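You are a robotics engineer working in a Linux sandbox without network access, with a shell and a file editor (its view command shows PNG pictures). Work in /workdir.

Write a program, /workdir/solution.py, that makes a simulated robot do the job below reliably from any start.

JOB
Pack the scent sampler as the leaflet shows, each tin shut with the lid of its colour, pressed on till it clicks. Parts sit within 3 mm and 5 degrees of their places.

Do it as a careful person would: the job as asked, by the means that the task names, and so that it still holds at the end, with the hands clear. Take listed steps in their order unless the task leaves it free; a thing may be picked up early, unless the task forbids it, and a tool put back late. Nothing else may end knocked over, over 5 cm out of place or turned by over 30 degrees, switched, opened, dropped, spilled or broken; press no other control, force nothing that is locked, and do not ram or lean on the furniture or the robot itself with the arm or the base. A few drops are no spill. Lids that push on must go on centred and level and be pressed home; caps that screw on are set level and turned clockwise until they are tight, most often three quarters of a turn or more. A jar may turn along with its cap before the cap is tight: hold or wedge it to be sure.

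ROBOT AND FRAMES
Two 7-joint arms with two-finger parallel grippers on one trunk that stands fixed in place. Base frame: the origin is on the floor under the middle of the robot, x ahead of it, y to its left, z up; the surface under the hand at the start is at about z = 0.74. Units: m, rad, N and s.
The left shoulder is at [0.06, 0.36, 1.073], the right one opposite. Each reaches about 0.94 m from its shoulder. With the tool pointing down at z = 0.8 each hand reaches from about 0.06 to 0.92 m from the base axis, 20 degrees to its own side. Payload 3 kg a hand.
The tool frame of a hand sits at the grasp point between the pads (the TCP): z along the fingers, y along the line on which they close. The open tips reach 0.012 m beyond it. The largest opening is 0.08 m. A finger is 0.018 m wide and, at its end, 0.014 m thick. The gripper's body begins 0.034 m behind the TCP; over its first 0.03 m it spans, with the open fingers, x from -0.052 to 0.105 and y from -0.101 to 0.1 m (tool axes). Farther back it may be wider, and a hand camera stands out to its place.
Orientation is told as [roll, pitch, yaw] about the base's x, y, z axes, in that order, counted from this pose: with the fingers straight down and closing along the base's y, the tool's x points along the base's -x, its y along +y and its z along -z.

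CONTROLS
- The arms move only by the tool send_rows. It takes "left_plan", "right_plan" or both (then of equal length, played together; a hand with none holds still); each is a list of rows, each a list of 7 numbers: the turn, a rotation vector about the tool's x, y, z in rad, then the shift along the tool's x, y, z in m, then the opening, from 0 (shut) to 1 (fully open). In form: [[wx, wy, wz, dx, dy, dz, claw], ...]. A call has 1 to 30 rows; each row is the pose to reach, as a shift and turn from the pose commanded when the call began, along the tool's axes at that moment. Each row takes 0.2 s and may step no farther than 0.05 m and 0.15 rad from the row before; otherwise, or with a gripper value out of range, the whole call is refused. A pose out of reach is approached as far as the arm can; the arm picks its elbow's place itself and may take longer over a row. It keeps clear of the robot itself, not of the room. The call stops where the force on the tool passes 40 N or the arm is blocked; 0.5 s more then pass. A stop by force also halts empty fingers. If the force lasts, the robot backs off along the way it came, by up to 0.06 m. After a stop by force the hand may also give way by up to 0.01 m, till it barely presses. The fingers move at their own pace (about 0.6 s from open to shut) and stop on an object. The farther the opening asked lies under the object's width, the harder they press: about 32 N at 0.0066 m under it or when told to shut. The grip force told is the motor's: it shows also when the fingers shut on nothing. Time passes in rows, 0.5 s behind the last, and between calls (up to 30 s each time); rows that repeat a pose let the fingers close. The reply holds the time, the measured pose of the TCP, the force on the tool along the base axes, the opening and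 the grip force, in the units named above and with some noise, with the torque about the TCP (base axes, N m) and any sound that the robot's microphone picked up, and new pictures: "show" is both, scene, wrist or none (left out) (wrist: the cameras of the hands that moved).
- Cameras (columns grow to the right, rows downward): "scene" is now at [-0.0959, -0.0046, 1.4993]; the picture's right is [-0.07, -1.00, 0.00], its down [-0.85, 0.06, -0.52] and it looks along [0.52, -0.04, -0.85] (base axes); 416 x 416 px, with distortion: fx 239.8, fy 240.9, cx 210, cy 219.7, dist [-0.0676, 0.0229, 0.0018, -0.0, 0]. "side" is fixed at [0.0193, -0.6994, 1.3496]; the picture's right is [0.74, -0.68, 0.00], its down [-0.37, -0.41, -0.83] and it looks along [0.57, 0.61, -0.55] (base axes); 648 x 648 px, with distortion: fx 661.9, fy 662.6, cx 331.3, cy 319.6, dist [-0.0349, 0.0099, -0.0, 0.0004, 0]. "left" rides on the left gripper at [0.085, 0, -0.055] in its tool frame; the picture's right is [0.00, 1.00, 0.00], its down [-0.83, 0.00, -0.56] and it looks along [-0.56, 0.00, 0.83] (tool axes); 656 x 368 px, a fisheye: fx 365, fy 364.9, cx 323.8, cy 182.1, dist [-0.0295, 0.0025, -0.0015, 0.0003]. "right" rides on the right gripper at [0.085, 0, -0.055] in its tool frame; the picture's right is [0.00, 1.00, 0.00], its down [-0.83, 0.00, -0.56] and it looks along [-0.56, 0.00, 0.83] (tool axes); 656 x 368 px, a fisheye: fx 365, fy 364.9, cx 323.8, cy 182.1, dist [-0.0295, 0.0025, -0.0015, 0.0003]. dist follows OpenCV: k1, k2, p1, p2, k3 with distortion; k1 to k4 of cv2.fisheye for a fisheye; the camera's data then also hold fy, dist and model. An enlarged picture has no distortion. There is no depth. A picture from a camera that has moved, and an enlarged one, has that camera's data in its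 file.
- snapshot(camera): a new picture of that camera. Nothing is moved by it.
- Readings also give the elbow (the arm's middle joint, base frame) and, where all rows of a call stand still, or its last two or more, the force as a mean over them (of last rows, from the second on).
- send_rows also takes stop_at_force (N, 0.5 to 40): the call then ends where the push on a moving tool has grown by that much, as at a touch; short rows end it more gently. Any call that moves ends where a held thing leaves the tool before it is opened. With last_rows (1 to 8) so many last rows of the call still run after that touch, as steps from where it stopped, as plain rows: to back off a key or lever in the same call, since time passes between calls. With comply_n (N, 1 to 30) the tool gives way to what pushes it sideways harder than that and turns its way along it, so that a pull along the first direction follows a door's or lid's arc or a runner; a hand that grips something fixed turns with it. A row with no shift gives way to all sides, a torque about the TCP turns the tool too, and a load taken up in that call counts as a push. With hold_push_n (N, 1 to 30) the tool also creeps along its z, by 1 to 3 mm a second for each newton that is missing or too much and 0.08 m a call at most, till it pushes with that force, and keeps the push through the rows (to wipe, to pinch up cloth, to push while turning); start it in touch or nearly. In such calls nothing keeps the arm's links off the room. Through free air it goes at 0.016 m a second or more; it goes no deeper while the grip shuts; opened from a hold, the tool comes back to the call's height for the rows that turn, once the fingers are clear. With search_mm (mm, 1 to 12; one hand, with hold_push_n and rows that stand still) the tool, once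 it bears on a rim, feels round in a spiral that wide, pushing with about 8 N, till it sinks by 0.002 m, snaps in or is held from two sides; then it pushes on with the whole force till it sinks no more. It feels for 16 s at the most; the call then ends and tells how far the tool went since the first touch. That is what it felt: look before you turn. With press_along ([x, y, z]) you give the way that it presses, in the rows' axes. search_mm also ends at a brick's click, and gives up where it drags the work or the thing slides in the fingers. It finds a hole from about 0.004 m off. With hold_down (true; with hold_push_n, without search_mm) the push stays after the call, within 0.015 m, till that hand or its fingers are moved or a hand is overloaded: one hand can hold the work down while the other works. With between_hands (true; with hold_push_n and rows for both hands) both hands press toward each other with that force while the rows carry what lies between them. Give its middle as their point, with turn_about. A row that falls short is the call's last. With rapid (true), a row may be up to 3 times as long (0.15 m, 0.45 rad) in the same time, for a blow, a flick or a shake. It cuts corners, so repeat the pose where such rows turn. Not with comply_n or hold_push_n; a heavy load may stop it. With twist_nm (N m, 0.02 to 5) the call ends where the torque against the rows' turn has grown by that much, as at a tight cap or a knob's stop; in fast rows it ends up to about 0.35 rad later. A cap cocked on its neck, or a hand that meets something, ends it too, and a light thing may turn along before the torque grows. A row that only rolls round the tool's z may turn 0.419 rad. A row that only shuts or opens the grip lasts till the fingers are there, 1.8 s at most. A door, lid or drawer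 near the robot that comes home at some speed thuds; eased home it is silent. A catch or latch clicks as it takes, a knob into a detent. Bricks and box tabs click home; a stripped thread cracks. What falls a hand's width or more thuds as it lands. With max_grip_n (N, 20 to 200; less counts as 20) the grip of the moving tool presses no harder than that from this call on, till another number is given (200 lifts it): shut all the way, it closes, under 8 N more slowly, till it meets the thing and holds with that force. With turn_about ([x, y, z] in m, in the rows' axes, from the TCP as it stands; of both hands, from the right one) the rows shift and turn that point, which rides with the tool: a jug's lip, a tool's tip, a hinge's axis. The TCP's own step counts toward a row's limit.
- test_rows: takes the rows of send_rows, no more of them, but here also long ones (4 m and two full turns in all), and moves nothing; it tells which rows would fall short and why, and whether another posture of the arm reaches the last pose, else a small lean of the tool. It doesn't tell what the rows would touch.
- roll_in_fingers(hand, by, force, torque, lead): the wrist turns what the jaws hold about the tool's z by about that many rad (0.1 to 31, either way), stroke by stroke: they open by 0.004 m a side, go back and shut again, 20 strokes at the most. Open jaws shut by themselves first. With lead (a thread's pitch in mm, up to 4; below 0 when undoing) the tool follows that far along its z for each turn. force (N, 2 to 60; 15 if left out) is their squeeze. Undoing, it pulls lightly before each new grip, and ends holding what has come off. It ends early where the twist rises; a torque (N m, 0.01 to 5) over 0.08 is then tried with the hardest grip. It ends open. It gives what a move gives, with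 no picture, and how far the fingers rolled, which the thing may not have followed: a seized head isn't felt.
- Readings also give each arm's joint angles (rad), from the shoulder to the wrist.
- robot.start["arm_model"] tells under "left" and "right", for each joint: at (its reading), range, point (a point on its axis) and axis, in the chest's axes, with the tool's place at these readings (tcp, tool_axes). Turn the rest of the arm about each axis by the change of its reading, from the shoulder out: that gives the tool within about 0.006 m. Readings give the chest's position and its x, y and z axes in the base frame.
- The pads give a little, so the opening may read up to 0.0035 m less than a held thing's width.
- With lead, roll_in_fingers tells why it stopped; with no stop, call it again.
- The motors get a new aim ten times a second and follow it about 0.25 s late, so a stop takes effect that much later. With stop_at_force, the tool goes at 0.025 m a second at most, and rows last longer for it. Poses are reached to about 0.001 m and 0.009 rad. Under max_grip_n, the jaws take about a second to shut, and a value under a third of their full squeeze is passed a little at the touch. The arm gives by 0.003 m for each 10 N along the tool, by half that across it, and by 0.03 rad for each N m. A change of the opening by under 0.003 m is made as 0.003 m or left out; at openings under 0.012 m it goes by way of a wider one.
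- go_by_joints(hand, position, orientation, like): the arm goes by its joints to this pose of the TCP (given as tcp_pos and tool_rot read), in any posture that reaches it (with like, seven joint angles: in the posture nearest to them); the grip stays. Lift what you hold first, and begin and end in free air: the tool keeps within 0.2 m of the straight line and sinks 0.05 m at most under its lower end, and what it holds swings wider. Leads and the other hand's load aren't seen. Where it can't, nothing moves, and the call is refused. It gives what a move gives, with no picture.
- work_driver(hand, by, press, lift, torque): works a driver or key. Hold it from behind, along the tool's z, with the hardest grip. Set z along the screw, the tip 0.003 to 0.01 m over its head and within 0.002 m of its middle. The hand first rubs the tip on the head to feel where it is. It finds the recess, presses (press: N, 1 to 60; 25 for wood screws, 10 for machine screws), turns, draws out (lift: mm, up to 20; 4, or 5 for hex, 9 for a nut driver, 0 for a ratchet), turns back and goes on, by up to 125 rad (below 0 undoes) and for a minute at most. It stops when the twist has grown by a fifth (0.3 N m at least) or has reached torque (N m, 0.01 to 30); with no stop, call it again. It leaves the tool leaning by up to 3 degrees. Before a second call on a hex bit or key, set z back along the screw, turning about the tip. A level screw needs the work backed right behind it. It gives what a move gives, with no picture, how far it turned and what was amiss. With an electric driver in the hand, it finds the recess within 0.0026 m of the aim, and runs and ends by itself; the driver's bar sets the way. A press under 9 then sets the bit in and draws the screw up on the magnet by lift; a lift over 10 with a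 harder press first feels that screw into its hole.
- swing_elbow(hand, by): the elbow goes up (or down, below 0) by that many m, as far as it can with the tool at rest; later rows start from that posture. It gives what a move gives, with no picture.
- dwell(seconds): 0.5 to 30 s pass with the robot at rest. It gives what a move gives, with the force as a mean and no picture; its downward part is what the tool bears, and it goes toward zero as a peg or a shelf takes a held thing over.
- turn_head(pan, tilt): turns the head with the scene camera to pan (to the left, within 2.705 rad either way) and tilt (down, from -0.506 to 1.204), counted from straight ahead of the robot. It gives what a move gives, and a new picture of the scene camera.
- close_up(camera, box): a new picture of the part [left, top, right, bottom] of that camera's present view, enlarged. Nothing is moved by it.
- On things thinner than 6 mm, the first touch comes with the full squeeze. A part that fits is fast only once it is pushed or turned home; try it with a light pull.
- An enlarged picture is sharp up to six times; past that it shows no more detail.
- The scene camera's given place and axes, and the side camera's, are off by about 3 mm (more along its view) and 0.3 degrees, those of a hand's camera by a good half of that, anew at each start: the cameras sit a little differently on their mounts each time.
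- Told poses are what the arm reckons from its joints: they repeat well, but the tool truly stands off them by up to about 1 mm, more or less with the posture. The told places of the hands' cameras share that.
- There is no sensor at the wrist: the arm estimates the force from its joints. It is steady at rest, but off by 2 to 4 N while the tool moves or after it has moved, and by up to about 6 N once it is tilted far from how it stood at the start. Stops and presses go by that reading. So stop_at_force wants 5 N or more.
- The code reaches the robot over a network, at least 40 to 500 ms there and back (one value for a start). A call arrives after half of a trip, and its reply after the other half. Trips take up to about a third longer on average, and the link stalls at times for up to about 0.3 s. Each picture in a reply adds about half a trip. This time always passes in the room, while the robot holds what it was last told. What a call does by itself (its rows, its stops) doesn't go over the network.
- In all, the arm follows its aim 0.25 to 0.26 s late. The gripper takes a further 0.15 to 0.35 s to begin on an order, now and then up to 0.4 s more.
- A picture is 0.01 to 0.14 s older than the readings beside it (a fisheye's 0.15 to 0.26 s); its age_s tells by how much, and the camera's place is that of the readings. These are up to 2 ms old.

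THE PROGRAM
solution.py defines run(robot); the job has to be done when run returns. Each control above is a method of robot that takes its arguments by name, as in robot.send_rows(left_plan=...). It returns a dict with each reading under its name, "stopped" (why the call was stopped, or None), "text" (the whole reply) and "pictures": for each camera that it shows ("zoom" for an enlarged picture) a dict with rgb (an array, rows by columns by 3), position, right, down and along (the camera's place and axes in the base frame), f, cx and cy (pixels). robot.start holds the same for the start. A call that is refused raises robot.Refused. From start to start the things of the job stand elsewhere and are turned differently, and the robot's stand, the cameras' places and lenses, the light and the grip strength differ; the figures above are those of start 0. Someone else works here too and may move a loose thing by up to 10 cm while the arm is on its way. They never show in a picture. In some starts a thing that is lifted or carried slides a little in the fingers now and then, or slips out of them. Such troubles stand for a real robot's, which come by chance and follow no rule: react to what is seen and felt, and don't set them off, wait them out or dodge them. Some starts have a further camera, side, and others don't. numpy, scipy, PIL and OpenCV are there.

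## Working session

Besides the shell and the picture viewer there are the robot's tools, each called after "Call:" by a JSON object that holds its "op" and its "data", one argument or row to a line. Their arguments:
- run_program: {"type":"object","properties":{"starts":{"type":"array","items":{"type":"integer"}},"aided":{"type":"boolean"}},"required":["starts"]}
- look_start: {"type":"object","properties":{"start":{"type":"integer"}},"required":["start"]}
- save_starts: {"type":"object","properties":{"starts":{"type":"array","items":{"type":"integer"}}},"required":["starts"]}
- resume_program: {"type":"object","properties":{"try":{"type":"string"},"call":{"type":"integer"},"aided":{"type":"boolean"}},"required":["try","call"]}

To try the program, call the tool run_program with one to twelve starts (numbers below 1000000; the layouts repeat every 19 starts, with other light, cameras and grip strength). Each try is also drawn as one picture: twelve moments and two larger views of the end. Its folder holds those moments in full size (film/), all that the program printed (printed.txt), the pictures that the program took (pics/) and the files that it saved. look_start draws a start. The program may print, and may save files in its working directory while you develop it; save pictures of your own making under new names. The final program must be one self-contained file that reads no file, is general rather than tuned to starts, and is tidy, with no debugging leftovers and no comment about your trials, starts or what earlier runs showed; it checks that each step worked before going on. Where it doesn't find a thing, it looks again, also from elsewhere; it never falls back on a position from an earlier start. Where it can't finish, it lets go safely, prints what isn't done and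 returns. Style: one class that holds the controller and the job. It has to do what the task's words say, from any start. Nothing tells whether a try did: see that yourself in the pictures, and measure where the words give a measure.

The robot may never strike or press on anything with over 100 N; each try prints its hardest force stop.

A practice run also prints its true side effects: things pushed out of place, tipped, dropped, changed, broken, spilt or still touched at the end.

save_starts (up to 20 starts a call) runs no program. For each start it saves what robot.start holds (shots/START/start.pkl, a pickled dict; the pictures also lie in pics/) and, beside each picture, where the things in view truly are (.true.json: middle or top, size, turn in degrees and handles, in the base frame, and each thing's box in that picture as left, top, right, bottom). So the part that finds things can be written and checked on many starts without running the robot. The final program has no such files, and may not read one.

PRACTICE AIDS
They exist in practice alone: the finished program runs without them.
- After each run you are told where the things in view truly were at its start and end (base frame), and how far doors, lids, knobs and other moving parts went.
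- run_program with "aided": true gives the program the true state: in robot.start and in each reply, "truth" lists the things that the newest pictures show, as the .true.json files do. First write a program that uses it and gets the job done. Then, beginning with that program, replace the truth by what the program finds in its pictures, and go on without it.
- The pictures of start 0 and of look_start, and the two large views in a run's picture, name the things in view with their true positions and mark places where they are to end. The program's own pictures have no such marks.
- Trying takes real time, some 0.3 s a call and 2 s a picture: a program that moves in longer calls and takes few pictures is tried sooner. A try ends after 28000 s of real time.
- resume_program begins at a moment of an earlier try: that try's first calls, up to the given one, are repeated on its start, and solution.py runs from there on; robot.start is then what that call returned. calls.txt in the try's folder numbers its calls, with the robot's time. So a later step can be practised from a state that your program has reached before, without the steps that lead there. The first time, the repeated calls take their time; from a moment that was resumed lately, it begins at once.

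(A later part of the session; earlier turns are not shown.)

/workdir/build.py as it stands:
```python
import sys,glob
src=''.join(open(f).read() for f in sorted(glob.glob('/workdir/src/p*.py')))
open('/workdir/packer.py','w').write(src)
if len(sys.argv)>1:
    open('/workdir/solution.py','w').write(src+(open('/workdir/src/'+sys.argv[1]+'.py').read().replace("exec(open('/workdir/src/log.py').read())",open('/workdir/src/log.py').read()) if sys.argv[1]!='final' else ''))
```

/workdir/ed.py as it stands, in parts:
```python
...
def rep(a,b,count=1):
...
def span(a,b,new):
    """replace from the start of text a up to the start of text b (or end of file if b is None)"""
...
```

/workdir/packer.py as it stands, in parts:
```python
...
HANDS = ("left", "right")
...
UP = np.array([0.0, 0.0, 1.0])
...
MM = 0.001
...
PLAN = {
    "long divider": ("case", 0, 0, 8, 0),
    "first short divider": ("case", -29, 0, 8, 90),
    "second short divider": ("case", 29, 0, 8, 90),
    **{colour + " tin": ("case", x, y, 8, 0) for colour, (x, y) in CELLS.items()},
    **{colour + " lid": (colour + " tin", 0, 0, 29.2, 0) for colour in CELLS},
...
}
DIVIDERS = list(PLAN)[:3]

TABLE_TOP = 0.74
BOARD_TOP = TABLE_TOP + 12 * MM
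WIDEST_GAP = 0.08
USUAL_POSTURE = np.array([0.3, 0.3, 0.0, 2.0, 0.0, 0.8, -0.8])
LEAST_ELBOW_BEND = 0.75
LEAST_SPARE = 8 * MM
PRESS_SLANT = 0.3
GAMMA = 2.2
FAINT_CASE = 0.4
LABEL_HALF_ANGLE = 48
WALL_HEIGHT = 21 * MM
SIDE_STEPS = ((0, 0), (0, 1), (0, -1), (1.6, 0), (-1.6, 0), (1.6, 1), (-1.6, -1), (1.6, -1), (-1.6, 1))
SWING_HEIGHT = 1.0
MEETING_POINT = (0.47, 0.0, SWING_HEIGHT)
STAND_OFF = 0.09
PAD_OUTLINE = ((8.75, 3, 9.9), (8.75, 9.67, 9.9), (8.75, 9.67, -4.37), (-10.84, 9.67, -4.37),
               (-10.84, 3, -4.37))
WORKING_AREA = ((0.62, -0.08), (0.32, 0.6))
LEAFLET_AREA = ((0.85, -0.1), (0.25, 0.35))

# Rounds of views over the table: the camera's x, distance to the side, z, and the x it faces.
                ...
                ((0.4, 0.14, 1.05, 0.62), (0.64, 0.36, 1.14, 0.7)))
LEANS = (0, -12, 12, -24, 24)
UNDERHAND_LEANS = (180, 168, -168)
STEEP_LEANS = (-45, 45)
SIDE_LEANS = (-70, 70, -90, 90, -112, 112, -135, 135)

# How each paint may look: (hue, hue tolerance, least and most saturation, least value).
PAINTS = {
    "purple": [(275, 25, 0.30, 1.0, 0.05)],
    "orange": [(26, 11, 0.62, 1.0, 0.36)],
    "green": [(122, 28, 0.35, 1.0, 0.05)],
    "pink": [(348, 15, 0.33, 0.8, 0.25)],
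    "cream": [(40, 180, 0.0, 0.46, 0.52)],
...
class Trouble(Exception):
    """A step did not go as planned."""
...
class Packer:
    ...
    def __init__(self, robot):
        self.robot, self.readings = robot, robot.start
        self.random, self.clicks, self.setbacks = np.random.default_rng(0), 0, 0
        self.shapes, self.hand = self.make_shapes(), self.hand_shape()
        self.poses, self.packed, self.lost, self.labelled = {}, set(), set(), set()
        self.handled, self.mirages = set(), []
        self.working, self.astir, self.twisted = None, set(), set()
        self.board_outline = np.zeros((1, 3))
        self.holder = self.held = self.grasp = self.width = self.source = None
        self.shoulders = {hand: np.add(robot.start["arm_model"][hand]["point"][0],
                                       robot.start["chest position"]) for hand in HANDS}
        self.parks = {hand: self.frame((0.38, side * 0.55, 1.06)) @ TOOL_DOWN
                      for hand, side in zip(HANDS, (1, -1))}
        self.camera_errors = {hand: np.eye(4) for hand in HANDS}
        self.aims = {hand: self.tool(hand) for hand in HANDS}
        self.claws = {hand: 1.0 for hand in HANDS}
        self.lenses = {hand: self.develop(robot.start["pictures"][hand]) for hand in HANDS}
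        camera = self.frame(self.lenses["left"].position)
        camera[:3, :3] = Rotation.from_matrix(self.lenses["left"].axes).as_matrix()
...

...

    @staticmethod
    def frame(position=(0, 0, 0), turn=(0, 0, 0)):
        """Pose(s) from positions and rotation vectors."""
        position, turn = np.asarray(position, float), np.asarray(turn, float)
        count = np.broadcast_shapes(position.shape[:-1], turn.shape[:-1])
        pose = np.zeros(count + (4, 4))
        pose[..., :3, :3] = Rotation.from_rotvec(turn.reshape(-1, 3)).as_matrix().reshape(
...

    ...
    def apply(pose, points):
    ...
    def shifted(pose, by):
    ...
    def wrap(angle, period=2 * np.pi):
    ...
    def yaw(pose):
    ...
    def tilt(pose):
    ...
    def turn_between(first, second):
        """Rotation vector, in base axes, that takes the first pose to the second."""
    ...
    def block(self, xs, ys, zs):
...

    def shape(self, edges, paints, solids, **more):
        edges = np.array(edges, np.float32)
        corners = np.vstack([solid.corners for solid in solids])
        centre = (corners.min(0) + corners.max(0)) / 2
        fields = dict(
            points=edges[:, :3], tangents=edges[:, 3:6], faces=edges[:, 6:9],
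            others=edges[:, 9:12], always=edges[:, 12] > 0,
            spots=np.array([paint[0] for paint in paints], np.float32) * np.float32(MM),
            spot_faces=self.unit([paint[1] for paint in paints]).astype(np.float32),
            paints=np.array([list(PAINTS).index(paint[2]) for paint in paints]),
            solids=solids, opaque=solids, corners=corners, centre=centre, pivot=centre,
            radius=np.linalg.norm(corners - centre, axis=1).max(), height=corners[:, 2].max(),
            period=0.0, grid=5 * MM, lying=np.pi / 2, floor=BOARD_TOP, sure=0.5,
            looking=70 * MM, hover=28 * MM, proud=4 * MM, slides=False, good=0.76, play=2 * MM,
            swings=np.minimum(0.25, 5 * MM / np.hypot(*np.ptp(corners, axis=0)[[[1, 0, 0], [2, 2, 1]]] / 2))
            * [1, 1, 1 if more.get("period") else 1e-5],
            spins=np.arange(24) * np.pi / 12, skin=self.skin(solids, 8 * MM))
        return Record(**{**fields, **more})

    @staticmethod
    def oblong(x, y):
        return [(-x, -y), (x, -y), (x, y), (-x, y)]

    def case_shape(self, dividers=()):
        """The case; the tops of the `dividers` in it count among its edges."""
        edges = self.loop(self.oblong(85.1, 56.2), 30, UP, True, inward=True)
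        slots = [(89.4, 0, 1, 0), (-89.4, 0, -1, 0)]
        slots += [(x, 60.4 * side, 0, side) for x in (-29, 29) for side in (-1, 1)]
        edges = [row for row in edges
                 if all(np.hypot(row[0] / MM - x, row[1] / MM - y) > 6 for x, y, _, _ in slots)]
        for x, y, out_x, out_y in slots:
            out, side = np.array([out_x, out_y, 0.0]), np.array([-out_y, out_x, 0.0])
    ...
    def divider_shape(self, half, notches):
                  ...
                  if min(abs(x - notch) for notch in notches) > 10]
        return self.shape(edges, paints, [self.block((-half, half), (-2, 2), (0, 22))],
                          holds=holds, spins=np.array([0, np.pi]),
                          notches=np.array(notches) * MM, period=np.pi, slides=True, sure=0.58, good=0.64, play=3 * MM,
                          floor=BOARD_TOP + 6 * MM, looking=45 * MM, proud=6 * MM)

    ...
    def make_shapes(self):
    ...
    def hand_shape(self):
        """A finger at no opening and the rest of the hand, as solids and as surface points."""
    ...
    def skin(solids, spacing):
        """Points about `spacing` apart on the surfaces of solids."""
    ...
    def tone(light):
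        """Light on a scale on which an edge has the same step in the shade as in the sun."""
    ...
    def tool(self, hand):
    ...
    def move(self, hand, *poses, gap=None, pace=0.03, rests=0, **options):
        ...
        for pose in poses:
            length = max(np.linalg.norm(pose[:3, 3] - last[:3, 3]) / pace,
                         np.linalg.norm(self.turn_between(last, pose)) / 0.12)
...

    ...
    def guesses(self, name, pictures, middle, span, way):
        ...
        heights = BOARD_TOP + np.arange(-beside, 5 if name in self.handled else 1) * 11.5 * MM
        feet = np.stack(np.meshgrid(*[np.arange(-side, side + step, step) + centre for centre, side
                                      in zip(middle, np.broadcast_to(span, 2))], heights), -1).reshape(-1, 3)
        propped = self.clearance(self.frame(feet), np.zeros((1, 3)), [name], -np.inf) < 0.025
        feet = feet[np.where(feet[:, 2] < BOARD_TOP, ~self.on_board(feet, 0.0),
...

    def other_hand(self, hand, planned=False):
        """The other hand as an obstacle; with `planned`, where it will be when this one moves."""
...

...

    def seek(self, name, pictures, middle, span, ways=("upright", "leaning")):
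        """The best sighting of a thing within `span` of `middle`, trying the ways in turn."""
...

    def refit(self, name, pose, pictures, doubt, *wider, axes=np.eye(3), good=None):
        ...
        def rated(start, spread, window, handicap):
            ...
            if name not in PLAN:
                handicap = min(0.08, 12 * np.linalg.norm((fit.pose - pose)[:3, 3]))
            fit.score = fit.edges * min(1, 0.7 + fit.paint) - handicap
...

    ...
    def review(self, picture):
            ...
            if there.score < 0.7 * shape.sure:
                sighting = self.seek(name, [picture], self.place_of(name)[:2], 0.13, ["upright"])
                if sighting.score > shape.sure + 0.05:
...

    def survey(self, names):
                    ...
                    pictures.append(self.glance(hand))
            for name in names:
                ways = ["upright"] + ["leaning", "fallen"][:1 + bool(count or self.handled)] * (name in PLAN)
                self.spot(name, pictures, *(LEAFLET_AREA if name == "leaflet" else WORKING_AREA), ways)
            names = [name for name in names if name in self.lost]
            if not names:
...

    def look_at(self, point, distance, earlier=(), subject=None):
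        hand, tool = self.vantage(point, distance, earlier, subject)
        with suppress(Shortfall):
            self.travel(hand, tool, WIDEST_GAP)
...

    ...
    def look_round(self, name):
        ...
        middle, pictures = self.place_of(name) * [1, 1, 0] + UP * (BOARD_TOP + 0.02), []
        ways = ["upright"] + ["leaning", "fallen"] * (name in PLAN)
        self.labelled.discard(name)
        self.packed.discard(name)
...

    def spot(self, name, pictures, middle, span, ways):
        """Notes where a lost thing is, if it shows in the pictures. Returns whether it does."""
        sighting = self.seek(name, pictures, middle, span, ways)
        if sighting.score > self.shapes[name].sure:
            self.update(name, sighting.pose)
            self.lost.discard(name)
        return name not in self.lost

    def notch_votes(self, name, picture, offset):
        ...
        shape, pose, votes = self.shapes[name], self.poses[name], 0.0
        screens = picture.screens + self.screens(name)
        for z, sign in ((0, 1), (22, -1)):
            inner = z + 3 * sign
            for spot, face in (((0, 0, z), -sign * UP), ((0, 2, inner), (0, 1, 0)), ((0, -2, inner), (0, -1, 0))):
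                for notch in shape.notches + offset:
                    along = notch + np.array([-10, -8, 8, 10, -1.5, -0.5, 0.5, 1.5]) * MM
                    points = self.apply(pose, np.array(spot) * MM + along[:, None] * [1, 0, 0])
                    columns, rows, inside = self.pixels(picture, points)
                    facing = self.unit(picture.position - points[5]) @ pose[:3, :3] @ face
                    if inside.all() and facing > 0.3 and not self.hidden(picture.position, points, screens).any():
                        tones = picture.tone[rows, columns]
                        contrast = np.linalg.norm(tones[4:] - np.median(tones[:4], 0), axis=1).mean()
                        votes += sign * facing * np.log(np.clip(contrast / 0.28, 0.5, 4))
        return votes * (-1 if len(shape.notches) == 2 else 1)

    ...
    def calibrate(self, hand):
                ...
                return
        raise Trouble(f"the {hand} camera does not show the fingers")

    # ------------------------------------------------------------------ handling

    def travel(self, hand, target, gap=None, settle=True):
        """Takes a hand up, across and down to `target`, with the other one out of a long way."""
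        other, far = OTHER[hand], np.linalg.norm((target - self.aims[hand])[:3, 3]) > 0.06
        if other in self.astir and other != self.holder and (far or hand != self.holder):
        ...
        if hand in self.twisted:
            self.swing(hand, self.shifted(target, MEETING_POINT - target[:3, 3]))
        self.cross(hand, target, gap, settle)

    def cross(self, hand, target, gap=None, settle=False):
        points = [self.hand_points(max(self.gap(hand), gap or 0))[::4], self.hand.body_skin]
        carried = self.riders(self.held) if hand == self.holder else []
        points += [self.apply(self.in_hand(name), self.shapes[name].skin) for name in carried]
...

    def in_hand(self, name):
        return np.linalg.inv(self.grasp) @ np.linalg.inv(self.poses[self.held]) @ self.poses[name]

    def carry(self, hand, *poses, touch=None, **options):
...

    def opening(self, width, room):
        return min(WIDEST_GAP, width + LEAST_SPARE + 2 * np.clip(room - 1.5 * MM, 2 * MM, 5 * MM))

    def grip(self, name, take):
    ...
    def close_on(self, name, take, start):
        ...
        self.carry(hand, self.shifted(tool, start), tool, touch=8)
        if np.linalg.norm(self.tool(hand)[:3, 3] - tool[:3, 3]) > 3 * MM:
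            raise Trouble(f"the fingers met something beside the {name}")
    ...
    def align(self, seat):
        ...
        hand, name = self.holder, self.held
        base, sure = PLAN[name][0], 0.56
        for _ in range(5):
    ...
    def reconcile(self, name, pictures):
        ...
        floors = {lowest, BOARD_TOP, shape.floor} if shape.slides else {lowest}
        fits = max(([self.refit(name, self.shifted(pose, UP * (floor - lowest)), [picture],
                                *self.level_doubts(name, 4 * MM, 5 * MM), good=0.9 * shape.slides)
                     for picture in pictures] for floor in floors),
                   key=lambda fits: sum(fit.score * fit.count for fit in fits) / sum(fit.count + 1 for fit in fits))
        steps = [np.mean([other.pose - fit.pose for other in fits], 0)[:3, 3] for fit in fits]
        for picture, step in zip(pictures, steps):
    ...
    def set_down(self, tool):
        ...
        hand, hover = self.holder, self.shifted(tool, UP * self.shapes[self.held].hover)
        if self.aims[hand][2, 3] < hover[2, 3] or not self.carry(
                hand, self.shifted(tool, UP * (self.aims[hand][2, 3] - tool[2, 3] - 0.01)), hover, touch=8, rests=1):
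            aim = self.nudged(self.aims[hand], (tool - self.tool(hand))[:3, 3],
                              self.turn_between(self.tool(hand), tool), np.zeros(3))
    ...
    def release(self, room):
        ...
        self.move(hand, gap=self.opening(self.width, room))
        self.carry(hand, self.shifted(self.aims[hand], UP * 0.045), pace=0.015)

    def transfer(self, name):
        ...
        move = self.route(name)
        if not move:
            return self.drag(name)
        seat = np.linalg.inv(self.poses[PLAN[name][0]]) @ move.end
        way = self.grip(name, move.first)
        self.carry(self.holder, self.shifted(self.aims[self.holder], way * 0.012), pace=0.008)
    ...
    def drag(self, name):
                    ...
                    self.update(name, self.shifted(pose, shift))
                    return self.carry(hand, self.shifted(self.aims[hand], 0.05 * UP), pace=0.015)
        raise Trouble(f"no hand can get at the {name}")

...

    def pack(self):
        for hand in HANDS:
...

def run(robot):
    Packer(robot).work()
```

```bash
cd /workdir && python -m black --version; python -m autopep8 --version; python -m pycodestyle --version; python -m yapf --version; awk 'length>100' packer.py | wc -l; awk 'length>110' packer.py | wc -l;  awk 'length>100 {print FILENAME":"FNR": "$0}' src/p*.py | cut -c5-
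```

```text
100
14
p1_head.py:49: SIDE_STEPS = ((0, 0), (0, 1), (0, -1), (1.6, 0), (-1.6, 0), (1.6, 1), (-1.6, -1), (1.6, -1), (-1.6, 1))
p1_head.py:255:             swings=np.minimum(0.25, 5 * MM / np.hypot(*np.ptp(corners, axis=0)[[[1, 0, 0], [2, 2, 1]]] / 2))
p1_head.py:285:             for corner, wall in (((90.9 * x, 63.9 * y), (0, y, 0)), ((93.05 * x, 61.8 * y), (x, 0, 0))):
p1_head.py:286:                 edges += self.line((*corner, 9), (*corner, 27), wall, self.unit((x, y, 0)), spacing=2.5)
p1_head.py:291:             edges += [row for row in self.loop(outline, 30, UP, True) if abs(row[4 if turn else 3]) > 0.5]
p1_head.py:302:                                        for y, z in ((56, 8), (64, 8), (64, 28), (62, 30), (56, 30))]))
p1_head.py:304:                                        for x, z in ((85, 8), (93, 8), (93, 28), (91, 30), (85, 30))]))
p1_head.py:339:                           notches=np.array(notches) * MM, period=np.pi, slides=True, sure=0.58, good=0.64, play=3 * MM,
p1_head.py:349:         holds += self.holds((0, 0, 9), 48, SIDE_LEANS, 4) + self.holds((0, 0, 6), 48, UNDERHAND_LEANS)
p1_head.py:371:         holds += self.holds((0, 0, 17), 45, STEEP_LEANS, 4) + self.holds((0, 0, 8), 45, SIDE_LEANS, 4)
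p1_head.py:394:         return self.shape(edges, paints, solids, opaque=[self.drum((12.1, 49), (12.1, 70.5), sides=8)],
p1_head.py:402:         return self.shape(self.prism(self.oblong(45, 55), 0, 6), [((0, 20, 6), UP, "walnut")], solids)
p2_see.py:17:         return np.stack([picture.cx + picture.f * x * scale, picture.cy + picture.fy * y * scale], -1)
p2_see.py:126:         tangents = (shape.tangents[::thinning] @ np.swapaxes(single[:, :3, :3], 1, 2))[which, sample]
p2_see.py:127:         way = self.project(picture, points + tangents * np.float32(MM)) - self.project(picture, points)
p2_see.py:158:                 marks = np.concatenate([marks, shape.radius * along[:, :, None] * along[:, None] / 2], 1)
p2_see.py:168:             rough = np.concatenate([rate(poses[k:k + 3000], 1.0, 36) for k in range(0, len(poses), 3000)])
p2_see.py:188:         end_on = (self.unit(points - picture.position) * (shape.tangents[chosen] @ pose[:3, :3].T)).sum(1)
p2_see.py:227:         merit = self.crests(contrast) * strength * contrast ** 0.5 * np.exp(-0.5 * (steps / spread) ** 2)
p3_move.py:48:             step = (eased @ np.linalg.solve(rates @ eased + 2e-4 * np.eye(6), miss[..., None]))[..., 0]
p3_move.py:63:         """Moves a hand through the poses, `pace` metres a row. Returns why it stopped, if it did."""
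p3_move.py:80:             stopped = self.call("send_rows", **{hand + "_plan": plan.tolist()}, **options)["stopped"]
p3_move.py:84:             if (np.linalg.norm((chunk[-1] - self.aims[hand])[:3, 3]) > 0.015 and "hold_push_n" not in options
p3_move.py:100:         """Takes a hand by its joints to a pose high up; with `twist`, to one that is not for work."""
p3_move.py:102:             self.carry(hand, self.shifted(self.aims[hand], UP * (SWING_HEIGHT - self.aims[hand][2, 3])))
p3_move.py:137:         """The tool pose that puts its camera at `eye`, facing `target`, fingers toward `heading`."""
p4_find.py:16:             return (headings[:, None] @ lean @ np.linalg.inv(headings)[:, None] @ turns).reshape(-1, 4, 4)
p4_find.py:31:         ways[:, 2, 3] = (shape.floor - BOARD_TOP) / 2 - self.apply(ways, shape.corners)[..., 2].min(1)
p4_find.py:37:                                       in zip(middle, np.broadcast_to(span, 2))], heights), -1).reshape(-1, 3)
p4_find.py:47:             likely |= inside & (cv2.distanceTransform(bare, cv2.DIST_L2, 3)[rows, columns] / picture.f
p4_find.py:49:         likely &= self.clearance(self.frame(grid), np.zeros((1, 3)), self.may_overlap(name), -np.inf) > 4 * MM
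p4_find.py:50:         places, which = np.divmod(self.random.permutation(likely.sum() * len(ways))[:250000], len(ways))
p4_find.py:60:         freedom = [shape.grid * 0.7] * 2 + ([lift, 0, 0] if level else [0.004, swing, swing]) + [spin]
p4_find.py:93:         return poses[np.argmax(sum(self.edge_match(shape, poses, picture, 1)[0] for picture in pictures))]
p5_plan.py:76:                                         penalty=2 - share + 30 * (high[1] - low[1]) + 10 * abs(along),
p5_plan.py:95:                 turn = np.arccos(np.clip((pick.tools[..., :3, 0] * ends[..., :3, 0]).sum(-1), -1, 1))
p5_plan.py:123:                     points = np.vstack([self.hand_points(taker.width + 0.02)[::3], self.hand.body_skin])
p5_plan.py:138:         poses = self.frame(MEETING_POINT, Rotation.random(2000, random_state=self.random).as_rotvec())
p5_plan.py:148:                 cost += np.where(reached, ((joints - USUAL_POSTURE) ** 2) @ [1, 1, 1, 1, 1, 1, 0.2], np.inf)
p5_plan.py:162:         return (points[:, :2] @ self.board_outline[:, :2].T + self.board_outline[:, 2]).max(1) < -margin
p5_plan.py:165:         """Level poses on the board with room for a thing, by their distance from the points `near`."""
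p5_plan.py:205:                 best = self.best_relay(name, picks, [self.options(hand, name, end) for hand in HANDS])
p5_plan.py:220:                     return Record(cost=pick.cost.min(), first=first, second=None, final=False, end=end, room=0.01)
p5_plan.py:252:         ways = np.array([[np.cos(h) * np.sin(s), np.sin(h) * np.sin(s), -np.cos(s)] for h, s in views])
p5_plan.py:264:             cost + self.awkwardness(hand, tools) + (hand != self.working), np.inf) for hand in hands])
p5_plan.py:281:             way = np.array([self.shifted(pose, UP * max(0, lowest + rise - pose[2, 3])) for pose in way])
p6_job.py:18:             self.poses[tin] = self.shifted(self.poses[tin], (pose - self.poses[tin])[:3, 3] * [1, 1, 0])
p6_job.py:40:             slats = self.screens(name, *(other for other in self.poses if not self.shapes[other].slides))
p6_job.py:43:                 shown = self.showing(shape, pose[None], picture)[1][0] & self.pixels(picture, spots)[2]
p6_job.py:44:                 shares += list(self.hidden(picture.position, 2 * spots[shown] - picture.position, slats))
p6_job.py:70:                     if sighting.score > best.score and not self.is_taken(name, sighting.pose, pictures):
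p6_job.py:75:         """Fits a thing near the pose expected, or within a `wider` doubt if that fits far better."""
p6_job.py:96:                     starts += [self.slid(shape, start, pictures, 3 * spread[0]) for start in starts[:2] + [best.pose]]
p6_job.py:114:         if name not in PLAN or np.ptp([picture.position for picture in pictures], axis=0).max() < 0.02:
p6_job.py:121:                 sighting = max(self.refit(name, pose, pictures, free, free, axes=pose[:3, :3], good=0.9),
p6_job.py:123:         found = sighting.score * self.ends_seen(name, sighting.pose, pictures) ** 0.5 > (sure or shape.sure) and not (
p6_job.py:131:         for name in [name for name in self.poses if name not in (*self.packed, *self.lost, "stand")]:
p6_job.py:157:                 ways = ["upright"] + ["leaning", "fallen"][:1 + bool(count or self.handled)] * (name in PLAN)
p6_job.py:158:                 self.spot(name, pictures, *(LEAFLET_AREA if name == "leaflet" else WORKING_AREA), ways)
p6_job.py:205:         """Whether a divider, tin or lid, whose outline is alike both ways up, shows the other way."""
p6_job.py:212:         fits = [self.fit(self.shapes[name], pose, pictures, [2 * MM] * 3 + [0.03] * 3, self.screens(name))
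p6_job.py:225:             pictures.append(self.zoom(hand, middle + [(x, y, 0) for x, y in self.oblong(0.15, 0.15)]))
p6_job.py:245:             for spot, face in (((0, 0, z), -sign * UP), ((0, 2, inner), (0, 1, 0)), ((0, -2, inner), (0, -1, 0))):
p6_job.py:251:                     if inside.all() and facing > 0.3 and not self.hidden(picture.position, points, screens).any():
p6_job.py:253:                         contrast = np.linalg.norm(tones[4:] - np.median(tones[:4], 0), axis=1).mean()
p6_job.py:259:         foot = self.refit(name, self.poses[name], [picture], *self.level_doubts(name, 2 * MM)).pose[:3, 3]
p6_job.py:261:         points = foot + (outs * 24.4 + np.array([4, 26, 9, 10, 14, 18, 19])[:, None, None] * UP) * MM
p6_job.py:268:         share = np.median(((tints[2:] - paint) * contrast).sum(-1), 0) / ((contrast ** 2).sum(-1) + 0.01)
p6_job.py:270:         shown = inside.all(0) & ~self.hidden(picture.position, points[0], picture.screens + self.screens(name))
p6_job.py:282:                 self.poses[name] = self.frame(self.poses[name][:3, 3], UP * (np.angle(likely) + np.pi / 2))
p6_job.py:294:                 self.travel(hand, self.shifted(self.parks[hand], [0.05 * attempt, 0, 0]), WIDEST_GAP)
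p6_job.py:295:             picture, tool, pads = self.glance(hand), self.tool(hand), self.pads_shape(self.gap(hand))
p6_job.py:298:                         for pose in self.search(pads, tool[None], [picture], [3 * MM] * 3 + [0] * 3)),
p6_job.py:325:         self.carry(hand, *way[int(way[0][2, 3] - self.aims[hand][2, 3] < MM):], gap=gap, rests=int(settle))
p6_job.py:328:         """Takes an empty hand to its own side, and back to the usual posture if it has left that."""
p6_job.py:331:         if np.abs(self.joints(hand) - self.solve(hand, self.parks[hand][None])[0]).max() > 0.8 or hand in self.twisted:
p6_job.py:341:             self.move(hand, self.shifted(self.aims[hand], UP * (0.88 - self.aims[hand][2, 3])), pace=0.02)
p6_job.py:406:         self.travel(giver, self.shifted(self.aims[giver], MEETING_POINT - self.aims[giver][:3, 3]), settle=False)
p6_job.py:409:         self.swing(taker, self.poses[name] @ move.second.grasp @ self.frame(-STAND_OFF * UP), twist=True)
p6_job.py:411:             self.carry(taker, self.poses[name] @ move.second.grasp @ self.frame(-distance * UP), rests=1)
p6_job.py:439:         self.poses[name] = self.shifted(sighting.pose, UP * sunk * (abs(sunk) < 2.5 * MM and not taker))
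p6_job.py:443:         """The other hand's picture of a held divider over the case, whose ends its own cannot see."""
p6_job.py:466:                 [self.outline_of(name), self.apply(self.poses[base] @ seat, self.shapes[name].corners)]))]
p6_job.py:469:             if not (self.follow("case", pictures, sure) and (base == "case" or self.follow(base, pictures))):
p6_job.py:510:                    key=lambda fits: sum(fit.score * fit.count for fit in fits) / sum(fit.count + 1 for fit in fits))
p6_job.py:520:         self.carry(hand, self.shifted(self.aims[hand], UP * max(0.02, 0.93 - self.aims[hand][2, 3])), rests=1)
p6_job.py:531:                 hand, self.shifted(tool, UP * (self.aims[hand][2, 3] - tool[2, 3] - 0.01)), hover, touch=8, rests=1):
p6_job.py:583:                 self.carry(self.holder, self.shifted(self.aims[self.holder], UP * 7 * MM), pace=4 * MM)
p6_job.py:593:         turns = self.frame(turn=(np.arange(12)[:, None] * np.pi / 6 + self.yaw(self.poses[name])) * UP)
p6_job.py:602:         costs = np.array([np.maximum(self.awkwardness(hand, tools), self.awkwardness(hand, self.shifted(tools, shift)))
p6_job.py:604:                           + 0.3 * np.arccos(np.clip(tools[:, :3, 0] @ self.aims[hand][:3, 0], -1, 1))
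p6_job.py:618:         middles = self.place_of(name) + np.outer([0, -0.3, 0.3, -0.6, 0.6], pose[:3, 0]) * shape.radius
p6_job.py:620:         tops = [(*middle[:2], cloud[np.linalg.norm((cloud - middle)[:, :2], axis=1) < 0.01, 2].max())
p6_job.py:630:                         and any(np.isfinite(self.options(hand, name, end).cost).any() for hand in HANDS)
p6_job.py:635:                     self.move(hand, self.shifted(self.aims[hand], shift), pace=5 * MM, hold_push_n=5,
p6_job.py:653:                 self.move(hand, rests=8, hold_push_n=force, press_along=(way @ tool[:3, :3]).tolist())
p6_job.py:670:         self.carry(self.holder, self.shifted(self.aims[self.holder], way), touch=8, pace=MM, rests=1)
p6_job.py:689:         turn = self.wrap(self.yaw(offset), shape.period or 2 * np.pi) * bool(shape.period or name in self.labelled)
p6_job.py:738:         """Looks over what stands in the case, and puts right whatever has shifted since it went in."""
p6_job.py:759:              for name, pose in self.poses.items() if name != "leaflet" and self.tilt(pose) < 0.03])[:, :2]).equations
python3.13: No module named black
python3.13: No module named autopep8
python3.13: No module named pycodestyle
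python3.13: No module named yapf
```

```bash
cd /workdir && cp -r src src_bak2 && cat > e33.py <<'E'
from ed import *
rep('''TABLE_TOP = 0.74
BOARD_TOP = TABLE_TOP + 12 * MM
WIDEST_GAP = 0.08
USUAL_POSTURE = np.array([0.3, 0.3, 0.0, 2.0, 0.0, 0.8, -0.8])
LEAST_ELBOW_BEND = 0.75
LEAST_SPARE = 8 * MM
PRESS_SLANT = 0.3
GAMMA = 2.2
FAINT_CASE = 0.4
LABEL_HALF_ANGLE = 48
WALL_HEIGHT = 21 * MM
SIDE_STEPS = ((0, 0), (0, 1), (0, -1), (1.6, 0), (-1.6, 0), (1.6, 1), (-1.6, -1), (1.6, -1), (-1.6, 1))
SWING_HEIGHT = 1.0
MEETING_POINT = (0.47, 0.0, SWING_HEIGHT)
STAND_OFF = 0.09
PAD_OUTLINE = ((8.75, 3, 9.9), (8.75, 9.67, 9.9), (8.75, 9.67, -4.37), (-10.84, 9.67, -4.37),
               (-10.84, 3, -4.37))
WORKING_AREA = ((0.62, -0.08), (0.32, 0.6))
LEAFLET_AREA = ((0.85, -0.1), (0.25, 0.35))
''','''# The room and the things.
TABLE_TOP = 0.74
BOARD_TOP = TABLE_TOP + 12 * MM
WALL_HEIGHT = 21 * MM
LABEL_HALF_ANGLE = 48

# The arms and hands.
WIDEST_GAP = 0.08
LEAST_SPARE = 8 * MM
USUAL_POSTURE = np.array([0.3, 0.3, 0.0, 2.0, 0.0, 0.8, -0.8])
LEAST_ELBOW_BEND = 0.75
PRESS_SLANT = 0.3
SWING_HEIGHT = 1.0
MEETING_POINT = (0.47, 0.0, SWING_HEIGHT)
STAND_OFF = 0.09
PAD_OUTLINE = ((8.75, 3, 9.9), (8.75, 9.67, 9.9), (8.75, 9.67, -4.37), (-10.84, 9.67, -4.37),
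               (-10.84, 3, -4.37))

# Leans of the fingers from upright (degrees) with which things may be held.
LEANS = (0, -12, 12, -24, 24)
STEEP_LEANS = (-45, 45)
SIDE_LEANS = (-70, 70, -90, 90, -112, 112, -135, 135)
UNDERHAND_LEANS = (180, 168, -168)

# Steps (mm) along and across an oblong part with which it feels for its place.
SIDE_STEPS = ((0, 0), (0, 1), (0, -1), (1.6, 0), (-1.6, 0), (1.6, 1), (-1.6, -1), (1.6, -1), (-1.6, 1))

# The parts of the table that are searched: their middle and half their size.
WORKING_AREA = ((0.62, -0.08), (0.32, 0.6))
LEAFLET_AREA = ((0.85, -0.1), (0.25, 0.35))
''')
rep('''LEANS = (0, -12, 12, -24, 24)
UNDERHAND_LEANS = (180, 168, -168)
STEEP_LEANS = (-45, 45)
SIDE_LEANS = (-70, 70, -90, 90, -112, 112, -135, 135)

# How each paint''','''
# Scores with which the case shows clearly, and just well enough.
CLEAR_CASE, FAINT_CASE = 0.56, 0.4
GAMMA = 2.2

# How each paint''')
rep('PLAN[name][0], 0.56','PLAN[name][0], CLEAR_CASE')
span('''        self.robot, self.readings = robot, robot.start''','''        self.shoulders = {''','''        self.robot, self.readings = robot, robot.start
        self.random = np.random.default_rng(0)
        self.shapes, self.hand = self.make_shapes(), self.hand_shape()
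        self.poses = {}                 # where each thing was last known to be
        self.packed = set()             # parts that were seen in their places
        self.lost = set()               # things that are not where they were
        self.labelled = set()           # tins whose frames are turned to their labels
        self.handled = set()            # things that have been in a hand
        self.mirages = []               # sightings that a closer look did not bear out
        self.board_outline = np.zeros((1, 3))
        self.working = None             # the hand that moved last
        self.astir = set()              # hands that are not parked
        self.twisted = set()            # hands in a posture for handing over
        self.holder = self.held = None  # the hand that holds something, and what
        self.grasp = self.width = self.source = None
        self.clicks = self.setbacks = 0
''')
span('''    def shape(self, edges, paints, solids, **more):''','''    @staticmethod
    def oblong''','''    def shape(self, edges, paints, solids, **more):
        """All that is known of a kind of thing; `more` adds fields and replaces the usual ones."""
        edges = np.array(edges, np.float32)
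        corners = np.vstack([solid.corners for solid in solids])
        centre, size = (corners.min(0) + corners.max(0)) / 2, np.ptp(corners, axis=0)
        levers = np.hypot(size[[1, 0, 0]], size[[2, 2, 1]]) / 2
        fields = dict(
            points=edges[:, :3], tangents=edges[:, 3:6], faces=edges[:, 6:9],
            others=edges[:, 9:12], always=edges[:, 12] > 0,
            spots=np.array([paint[0] for paint in paints], np.float32) * np.float32(MM),
            spot_faces=self.unit([paint[1] for paint in paints]).astype(np.float32),
            paints=np.array([list(PAINTS).index(paint[2]) for paint in paints]),
            solids=solids, opaque=solids, skin=self.skin(solids, 8 * MM), corners=corners,
            centre=centre, pivot=centre, height=corners[:, 2].max(),
            radius=np.linalg.norm(corners - centre, axis=1).max(),
            swings=np.minimum(0.25, 5 * MM / levers) * [1, 1, 1 if more.get("period") else 1e-5],
            spins=np.arange(24) * np.pi / 12,  # turns with which its holds may be used
            period=0.0,                        # the turn after which it looks the same; 0 if round
            slides=False,                      # whether it looks much the same along its length
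            lying=np.pi / 2,                   # its tilt when it has fallen over
            floor=BOARD_TOP,                   # the height on which it stands before it is packed
            grid=5 * MM,                       # the step with which it is searched for
            sure=0.5,                          # the score at which it counts as seen
            good=0.76,                         # the score at which no better fit is looked for
            looking=70 * MM,                   # how high over its place it is lined up
            hover=28 * MM,                     # from how high it is lowered slowly
            proud=4 * MM,                      # how far short it may stop and still be in
            play=2 * MM)                       # how far beside its place it may stay
        return Record(**{**fields, **more})

''')
rep('''        return self.shape(edges, paints, [self.block((-half, half), (-2, 2), (0, 22))],
                          holds=holds, spins=np.array([0, np.pi]),
                          notches=np.array(notches) * MM, period=np.pi, slides=True, sure=0.58, good=0.64, play=3 * MM,
                          floor=BOARD_TOP + 6 * MM, looking=45 * MM, proud=6 * MM)''','''        return self.shape(edges, paints, [self.block((-half, half), (-2, 2), (0, 22))], holds=holds,
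                          notches=np.array(notches) * MM, spins=np.array([0, np.pi]), period=np.pi,
                          slides=True, floor=BOARD_TOP + 6 * MM, sure=0.58, good=0.64,
                          looking=45 * MM, proud=6 * MM, play=3 * MM)''')
rep('''            if (np.linalg.norm((chunk[-1] - self.aims[hand])[:3, 3]) > 0.015 and "hold_push_n" not in options
                    or np.linalg.norm(self.turn_between(chunk[-1], self.aims[hand])) > 0.1):
''','''            if (self.distance(chunk[-1], self.aims[hand]) > 0.015 and "hold_push_n" not in options
                    or np.linalg.norm(self.turn_between(chunk[-1], self.aims[hand])) > 0.1):
''')
rep('''    @staticmethod
    def unit(vector):''','''    @staticmethod
    def distance(first, second):
        return np.linalg.norm(first[:3, 3] - second[:3, 3])

    @staticmethod
    def unit(vector):''')
rep('np.linalg.norm(pose[:3, 3] - last[:3, 3]) / pace','self.distance(pose, last) / pace')
rep('12 * np.linalg.norm((fit.pose - pose)[:3, 3])','12 * self.distance(fit.pose, pose)')
rep('np.linalg.norm((target - self.aims[hand])[:3, 3]) > 0.06','self.distance(target, self.aims[hand]) > 0.06')
rep('np.linalg.norm(self.tool(hand)[:3, 3] - tool[:3, 3]) > 3 * MM','self.distance(self.tool(hand), tool) > 3 * MM')
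rep('''        feet = np.stack(np.meshgrid(*[np.arange(-side, side + step, step) + centre for centre, side
                                      in zip(middle, np.broadcast_to(span, 2))], heights), -1).reshape(-1, 3)
''','''        xs, ys = (np.arange(-side, side + step, step) + centre
                  for centre, side in zip(middle, np.broadcast_to(span, 2)))
        feet = np.stack(np.meshgrid(xs, ys, heights), -1).reshape(-1, 3)
''')
rep('''        likely &= self.clearance(self.frame(grid), np.zeros((1, 3)), self.may_overlap(name), -np.inf) > 4 * MM
''','''        likely &= self.room_at(grid, self.may_overlap(name)) > 4 * MM
''')
rep('self.clearance(self.frame(feet), np.zeros((1, 3)), [name], -np.inf) < 0.025','self.room_at(feet, [name]) < 0.025')
rep('''    def other_hand(self, hand, planned=False):''','''    def room_at(self, points, but):
        """How far each point lies from the known things."""
        return self.clearance(self.frame(points), np.zeros((1, 3)), but, -np.inf)

    def other_hand(self, hand, planned=False):''')
rep('''                cost += np.where(reached, ((joints - USUAL_POSTURE) ** 2) @ [1, 1, 1, 1, 1, 1, 0.2], np.inf)
''','''                strain = (joints - USUAL_POSTURE) ** 2 @ [1, 1, 1, 1, 1, 1, 0.2]
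                cost += np.where(reached, strain, np.inf)
''')
rep('''                    return Record(cost=pick.cost.min(), first=first, second=None, final=False, end=end, room=0.01)
''','''                    return Record(cost=pick.cost.min(), first=first, second=None, final=False,
                                  end=end, room=0.01)
''')
rep('''                    starts += [self.slid(shape, start, pictures, 3 * spread[0]) for start in starts[:2] + [best.pose]]
''','''                    starts += [self.slid(shape, start, pictures, 3 * spread[0])
                               for start in starts[:2] + [best.pose]]
''')
rep('''        found = sighting.score * self.ends_seen(name, sighting.pose, pictures) ** 0.5 > (sure or shape.sure) and not (
            shape.slides and self.is_taken(name, sighting.pose, pictures))
        if found:
            self.update(name, self.settled(name, sighting.pose, 3 * MM))
        return found
''','''        score = sighting.score * self.ends_seen(name, sighting.pose, pictures) ** 0.5
        if score <= (sure or shape.sure) or shape.slides and self.is_taken(name, sighting.pose, pictures):
            return False
        self.update(name, self.settled(name, sighting.pose, 3 * MM))
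        return True
''')
rep('''            for name in names:
                ways = ["upright"] + ["leaning", "fallen"][:1 + bool(count or self.handled)] * (name in PLAN)
                self.spot(name, pictures, *(LEAFLET_AREA if name == "leaflet" else WORKING_AREA), ways)
''','''            ways = WAYS if count or self.handled else WAYS[:2]
            for name in names:
                area = LEAFLET_AREA if name == "leaflet" else WORKING_AREA
                self.spot(name, pictures, *area, ways if name in PLAN else WAYS[:1])
''')
rep('''        ways = ["upright"] + ["leaning", "fallen"] * (name in PLAN)
''','''        ways = WAYS if name in PLAN else WAYS[:1]
''')
rep('ways=("upright", "leaning")):','ways):')
rep('0.13, ["upright"])','0.13, WAYS[:1])',2)
rep('''DIVIDERS = list(PLAN)[:3]
''','''DIVIDERS = list(PLAN)[:3]
WAYS = ("upright", "leaning", "fallen")
''')
span('''        screens = picture.screens + self.screens(name)
        for z, sign in ((0, 1), (22, -1)):''','''        return votes * (-1''','''        screens = picture.screens + self.screens(name)
        for (z, sign), side, notch in product(((0, 1), (22, -1)), (0, 1, -1), shape.notches + offset):
            spot = np.array([0, 2 * side, z + 3 * sign * abs(side)]) * MM
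            face = (0, side, 0) if side else -sign * UP
            along = notch + np.array([-10, -8, 8, 10, -1.5, -0.5, 0.5, 1.5]) * MM
            points = self.apply(pose, spot + along[:, None] * [1, 0, 0])
            columns, rows, inside = self.pixels(picture, points)
            facing = self.unit(picture.position - points[5]) @ pose[:3, :3] @ face
            if inside.all() and facing > 0.3 and not self.hidden(picture.position, points, screens).any():
                tones = picture.tone[rows, columns]
                contrast = np.linalg.norm(tones[4:] - np.median(tones[:4], 0), axis=1).mean()
                votes += sign * facing * np.log(np.clip(contrast / 0.28, 0.5, 4))
''')
rep('''        shown = inside.all(0) & ~self.hidden(picture.position, points[0], picture.screens + self.screens(name))
''','''        screens = picture.screens + self.screens(name)
        shown = inside.all(0) & ~self.hidden(picture.position, points[0], screens)
''')
rep('''        if np.abs(self.joints(hand) - self.solve(hand, self.parks[hand][None])[0]).max() > 0.8 or hand in self.twisted:
''','''        usual = self.solve(hand, self.parks[hand][None])[0]
        if hand in self.twisted or np.abs(self.joints(hand) - usual).max() > 0.8:
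''')
rep('''        self.travel(giver, self.shifted(self.aims[giver], MEETING_POINT - self.aims[giver][:3, 3]), settle=False)
''','''        self.travel(giver, self.at_meeting_point(self.aims[giver]), settle=False)
''')
rep('''            self.swing(hand, self.shifted(target, MEETING_POINT - target[:3, 3]))
        self.cross(hand, target, gap, settle)
''','''            self.swing(hand, self.at_meeting_point(target))
        self.cross(hand, target, gap, settle)

    def at_meeting_point(self, pose):
        return self.shifted(pose, MEETING_POINT - pose[:3, 3])

    def raised(self, hand, by):
        """A hand's commanded pose, that much higher."""
        return self.shifted(self.aims[hand], UP * by)
''')
rep('self.shifted(self.aims[hand], UP * (SWING_HEIGHT - self.aims[hand][2, 3]))','self.raised(hand, SWING_HEIGHT - self.aims[hand][2, 3])')
rep('self.shifted(self.aims[hand], UP * (0.88 - self.aims[hand][2, 3]))','self.raised(hand, 0.88 - self.aims[hand][2, 3])')
rep('self.shifted(self.aims[hand], UP * max(0.02, 0.93 - self.aims[hand][2, 3]))','self.raised(hand, max(0.02, 0.93 - self.aims[hand][2, 3]))')
rep('self.shifted(self.aims[hand], UP * 0.045)','self.raised(hand, 0.045)')
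rep('self.shifted(self.aims[self.holder], UP * 7 * MM)','self.raised(self.holder, 7 * MM)')
rep('''                    return self.carry(hand, self.shifted(self.aims[hand], 0.05 * UP), pace=0.015)
''','''                    self.carry(hand, self.raised(hand, 0.05), pace=0.015)
                    return
''')
rep('''        if not move:
            return self.drag(name)
''','''        if not move:
            self.drag(name)
            return
''')
rep('''    def cross(self, hand, target, gap=None, settle=False):
''','''    def cross(self, hand, target, gap=None, settle=False):
        """Takes an empty hand to `target`, and a laden one to above it, clear of all things."""
''')
rep('''    def in_hand(self, name):
''','''    def in_hand(self, name):
        """The pose, in the holder's tool frame, of the held thing or of what rides with it."""
''')
rep('''    def opening(self, width, room):
''','''    def opening(self, width, room):
        """How far to open for a thing of this width, with that much room beside the fingers."""
''')
rep('''    def look_at(self, point, distance, earlier=(), subject=None):
''','''    def look_at(self, point, distance, earlier=(), subject=None):
        """Aims a free hand's camera at a point. Returns that hand."""
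''')
rep('''        fits = max(([self.refit(name, self.shifted(pose, UP * (floor - lowest)), [picture],
                                *self.level_doubts(name, 4 * MM, 5 * MM), good=0.9 * shape.slides)
                     for picture in pictures] for floor in floors),
                   key=lambda fits: sum(fit.score * fit.count for fit in fits) / sum(fit.count + 1 for fit in fits))
''','''        rivals = [[self.refit(name, self.shifted(pose, UP * (floor - lowest)), [picture],
                              *self.level_doubts(name, 4 * MM, 5 * MM), good=0.9 * shape.slides)
                   for picture in pictures] for floor in floors]
        fits = max(rivals, key=lambda rival: sum(fit.score * fit.count for fit in rival)
                   / sum(fit.count + 1 for fit in rival))
''')
rep('''        if self.aims[hand][2, 3] < hover[2, 3] or not self.carry(
                hand, self.shifted(tool, UP * (self.aims[hand][2, 3] - tool[2, 3] - 0.01)), hover, touch=8, rests=1):
''','''        above = self.shifted(tool, UP * (self.aims[hand][2, 3] - tool[2, 3] - 0.01))
        if self.aims[hand][2, 3] < hover[2, 3] or not self.carry(hand, above, hover, touch=8, rests=1):
''')
rep('''        costs = np.array([np.maximum(self.awkwardness(hand, tools), self.awkwardness(hand, self.shifted(tools, shift)))
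''','''        ends = self.shifted(tools, shift)
        costs = np.array([np.maximum(self.awkwardness(hand, tools), self.awkwardness(hand, ends))
''')
rep('''        turn = self.wrap(self.yaw(offset), shape.period or 2 * np.pi) * bool(shape.period or name in self.labelled)
''','''        directed = shape.period or name in self.labelled
        turn = self.wrap(self.yaw(offset), shape.period or 2 * np.pi) if directed else 0.0
''')
span('''    def pack(self):''','''def run(robot)''','''    def note_furniture(self):
        """Notes the dividers' stand, and the part of the board on which things are seen to be level."""
        rack = [self.poses[name] for name in DIVIDERS]
        self.poses["stand"] = self.frame((*np.median(rack, 0)[:2, 3], BOARD_TOP), UP * self.yaw(rack[0]))
        points = [self.outline_of("stand"), self.outline_of("case")]
        points += [self.place_of(name)[None] for name in PLAN if self.tilt(self.poses[name]) < 0.03]
        self.board_outline = ConvexHull(np.vstack(points)[:, :2]).equations

    def pack(self):
        """Finds the things and packs the parts in the leaflet's order."""
        for hand in HANDS:
            self.calibrate(hand)
        self.survey(["leaflet", "case", *PLAN])
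        self.note_furniture()
        for name in PLAN:
            if name == "cover":
                with suppress(Trouble):
                    self.inspect()
            self.install(name)

    def work(self):
        """Does the job, or tells what is left of it, and ends with the hands empty and clear."""
        try:
            self.pack()
        except (Trouble, self.robot.Refused) as trouble:
            print(f"Stopped: {trouble}. Not done: "
                  + ", ".join(name for name in PLAN if name not in self.packed))
        finally:
            self.rest()


''')
E
python e33.py && python build.py && python -c "import packer" && awk 'length>106 {print FILENAME":"FNR": "$0}' src/p*.py | cut -c5-; grep -n '"upright"\|WAYS' packer.py
```

```text
p6_job.py:285:                 self.poses[name] = self.frame(self.poses[name][:3, 3], UP * (np.angle(likely) + np.pi / 2))
p6_job.py:336:         self.carry(hand, *way[int(way[0][2, 3] - self.aims[hand][2, 3] < MM):], gap=gap, rests=int(settle))
p6_job.py:483:             if not (self.follow("case", pictures, sure) and (base == "case" or self.follow(base, pictures))):
37:WAYS = ("upright", "leaning", "fallen")
974:        """Orientations in which a thing may rest: "upright", "leaning" on an edge or "fallen"."""
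978:        if way == "upright":
1002:        step = shape.grid * (1.5 if way != "upright" else 1)
1025:        shape, level = self.shapes[name], way == "upright"
1431:                    sighting.score -= 0.04 * (way != "upright") + 0.08 * sum(
1504:                sighting = self.seek(name, [picture], self.place_of(name)[:2], 0.13, WAYS[:1])
1521:            ways = WAYS if count or self.handled else WAYS[:2]
1524:                self.spot(name, pictures, *area, ways if name in PLAN else WAYS[:1])
1586:        ways = WAYS if name in PLAN else WAYS[:1]
1901:        sighting = self.seek("case", pictures, self.place_of("case")[:2], 0.13, WAYS[:1])
```

```bash
cd /workdir && cat > e34.py <<'E'
from ed import *
rep('''                self.poses[name] = self.frame(self.poses[name][:3, 3], UP * (np.angle(likely) + np.pi / 2))
''','''                turn = np.angle(likely) + np.pi / 2
                self.poses[name] = self.frame(self.poses[name][:3, 3], UP * turn)
''')
rep('''        self.carry(hand, *way[int(way[0][2, 3] - self.aims[hand][2, 3] < MM):], gap=gap, rests=int(settle))
''','''        if way[0][2, 3] - self.aims[hand][2, 3] < MM:
            del way[0]
        self.carry(hand, *way, gap=gap, rests=int(settle))
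''')
rep('''            if not (self.follow("case", pictures, sure) and (base == "case" or self.follow(base, pictures))):
''','''            if not self.follow("case", pictures, sure) or base != "case" and not self.follow(base, pictures):
''')
rep('''            if not self.follow("case", pictures, sure) or base != "case" and not self.follow(base, pictures):
''','''            seen = self.follow("case", pictures, sure) and (base == "case" or self.follow(base, pictures))
            if not seen:
''')
rep('''                return
        raise Trouble(f"the {hand} camera does not show the fingers")
''','''                return
        print(f"The {hand} camera does not show the fingers well; its told place is used.")
''')
rep('''                self.spot(name, pictures, *area, ways if name in PLAN else WAYS[:1])
''','''                self.spot(name, pictures, *area, ways if name in PLAN else WAYS[:1], 0.05 * count)
''')
rep('''    def spot(self, name, pictures, middle, span, ways):''','''    def spot(self, name, pictures, middle, span, ways, leniency=0.0):''')
rep('''        if sighting.score > self.shapes[name].sure:
            self.update(name, sighting.pose)
            self.lost.discard(name)''','''        if sighting.score > self.shapes[name].sure - leniency:
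            self.update(name, sighting.pose)
            self.lost.discard(name)''')
E
python e34.py && python build.py log && python -c "import solution" && python - <<'E'
import ast,re
src=open('/workdir/packer.py').read(); t=ast.parse(src)
names=[n.name for n in ast.walk(t) if isinstance(n,ast.FunctionDef)]+[n.id for a in t.body if isinstance(a,ast.Assign) for n in ast.walk(a.targets[0]) if isinstance(n,ast.Name)]
print('unused:',[n for n in names if len(re.findall(r'\b'+n+r'\b',src))<2])
attrs={n.attr for n in ast.walk(t) if isinstance(n,ast.Attribute) and isinstance(n.value,ast.Name) and n.value.id=='self'}
stored={n.attr for n in ast.walk(t) if isinstance(n,ast.Attribute) and isinstance(n.ctx,ast.Store)}
print('undefined:',attrs-stored-set(names))
import builtins
for f in ast.walk(t):
    if isinstance(f,ast.FunctionDef):
        st={n.id for n in ast.walk(f) if isinstance(n,ast.Name) and isinstance(n.ctx,ast.Store)}|{a.arg for a in ast.walk(f) if isinstance(a,ast.arg)}
        ld={n.id for n in ast.walk(f) if isinstance(n,ast.Name) and isinstance(n.ctx,ast.Load)}
        if st-ld-{'_','self'}: print(f.name,'unused',st-ld-{'_','self'})
E
```

```text
unused: ['run', '__init__']
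undefined: set()
search unused {'pose'}
```

Call:
{"op": "run_program", "data": {
  "starts": [51],
  "aided": true
}}

```text
start 51: the program ran to its end; ended at 1529 s after 593 calls; force stops 0; side effects: none; picture: runs/026_start51/film.png
truly, at the start (base frame, m): sampler case middle [0.592, -0.177, 0.767], turned 72.0 degrees; long divider middle [0.492, -0.404, 0.769], turned -91.0 degrees; short divider middle [0.412, -0.404, 0.769], turned -91.0 degrees; short divider middle [0.452, -0.404, 0.769], turned -91.0 degrees; pink tin middle [0.572, 0.204, 0.77], turned -72.0 degrees; green tin middle [0.542, 0.125, 0.77], turned -91.0 degrees; orange tin middle [0.713, 0.212, 0.767], turned 85.0 degrees; purple tin middle [0.632, 0.124, 0.77], turned -91.0 degrees; match pot middle [0.528, -0.001, 0.772], turned -1.0 degrees; snuffer bell middle [0.652, 0.054, 0.772], turned 105.0 degrees; case cover middle [0.66, -0.465, 0.787], turned -167.0 degrees; pink lid middle [0.437, 0.046, 0.757], turned -91.0 degrees; green lid middle [0.438, 0.216, 0.757], turned -91.0 degrees; orange lid middle [0.412, -0.029, 0.757], turned -16.0 degrees; purple lid middle [0.437, 0.131, 0.757], turned -91.0 degrees; divider stand middle [0.452, -0.404, 0.758], turned -91.0 degrees
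truly, at the end (base frame, m): sampler case middle [0.591, -0.177, 0.767], turned 72.0 degrees; long divider middle [0.583, -0.174, 0.771], turned -108.0 degrees; short divider middle [0.592, -0.147, 0.771], turned -18.0 degrees; short divider middle [0.575, -0.202, 0.771], turned -18.0 degrees; pink tin middle [0.593, -0.239, 0.778], turned 73.0 degrees; green tin middle [0.628, -0.129, 0.778], turned 73.0 degrees; orange tin middle [0.573, -0.111, 0.778], turned 73.0 degrees; purple tin middle [0.538, -0.22, 0.778], turned 71.0 degrees; match pot middle [0.611, -0.184, 0.78], turned 2.0 degrees; snuffer bell middle [0.555, -0.165, 0.78], turned 111.0 degrees; case cover middle [0.583, -0.175, 0.795], turned -108.0 degrees; pink lid middle [0.593, -0.239, 0.794], turned -90.0 degrees; green lid middle [0.628, -0.129, 0.794], turned -93.0 degrees; orange lid middle [0.573, -0.111, 0.794], turned -19.0 degrees; purple lid middle [0.538, -0.22, 0.794], turned -94.0 degrees; divider stand middle [0.454, -0.404, 0.758], turned -90.0 degrees
```

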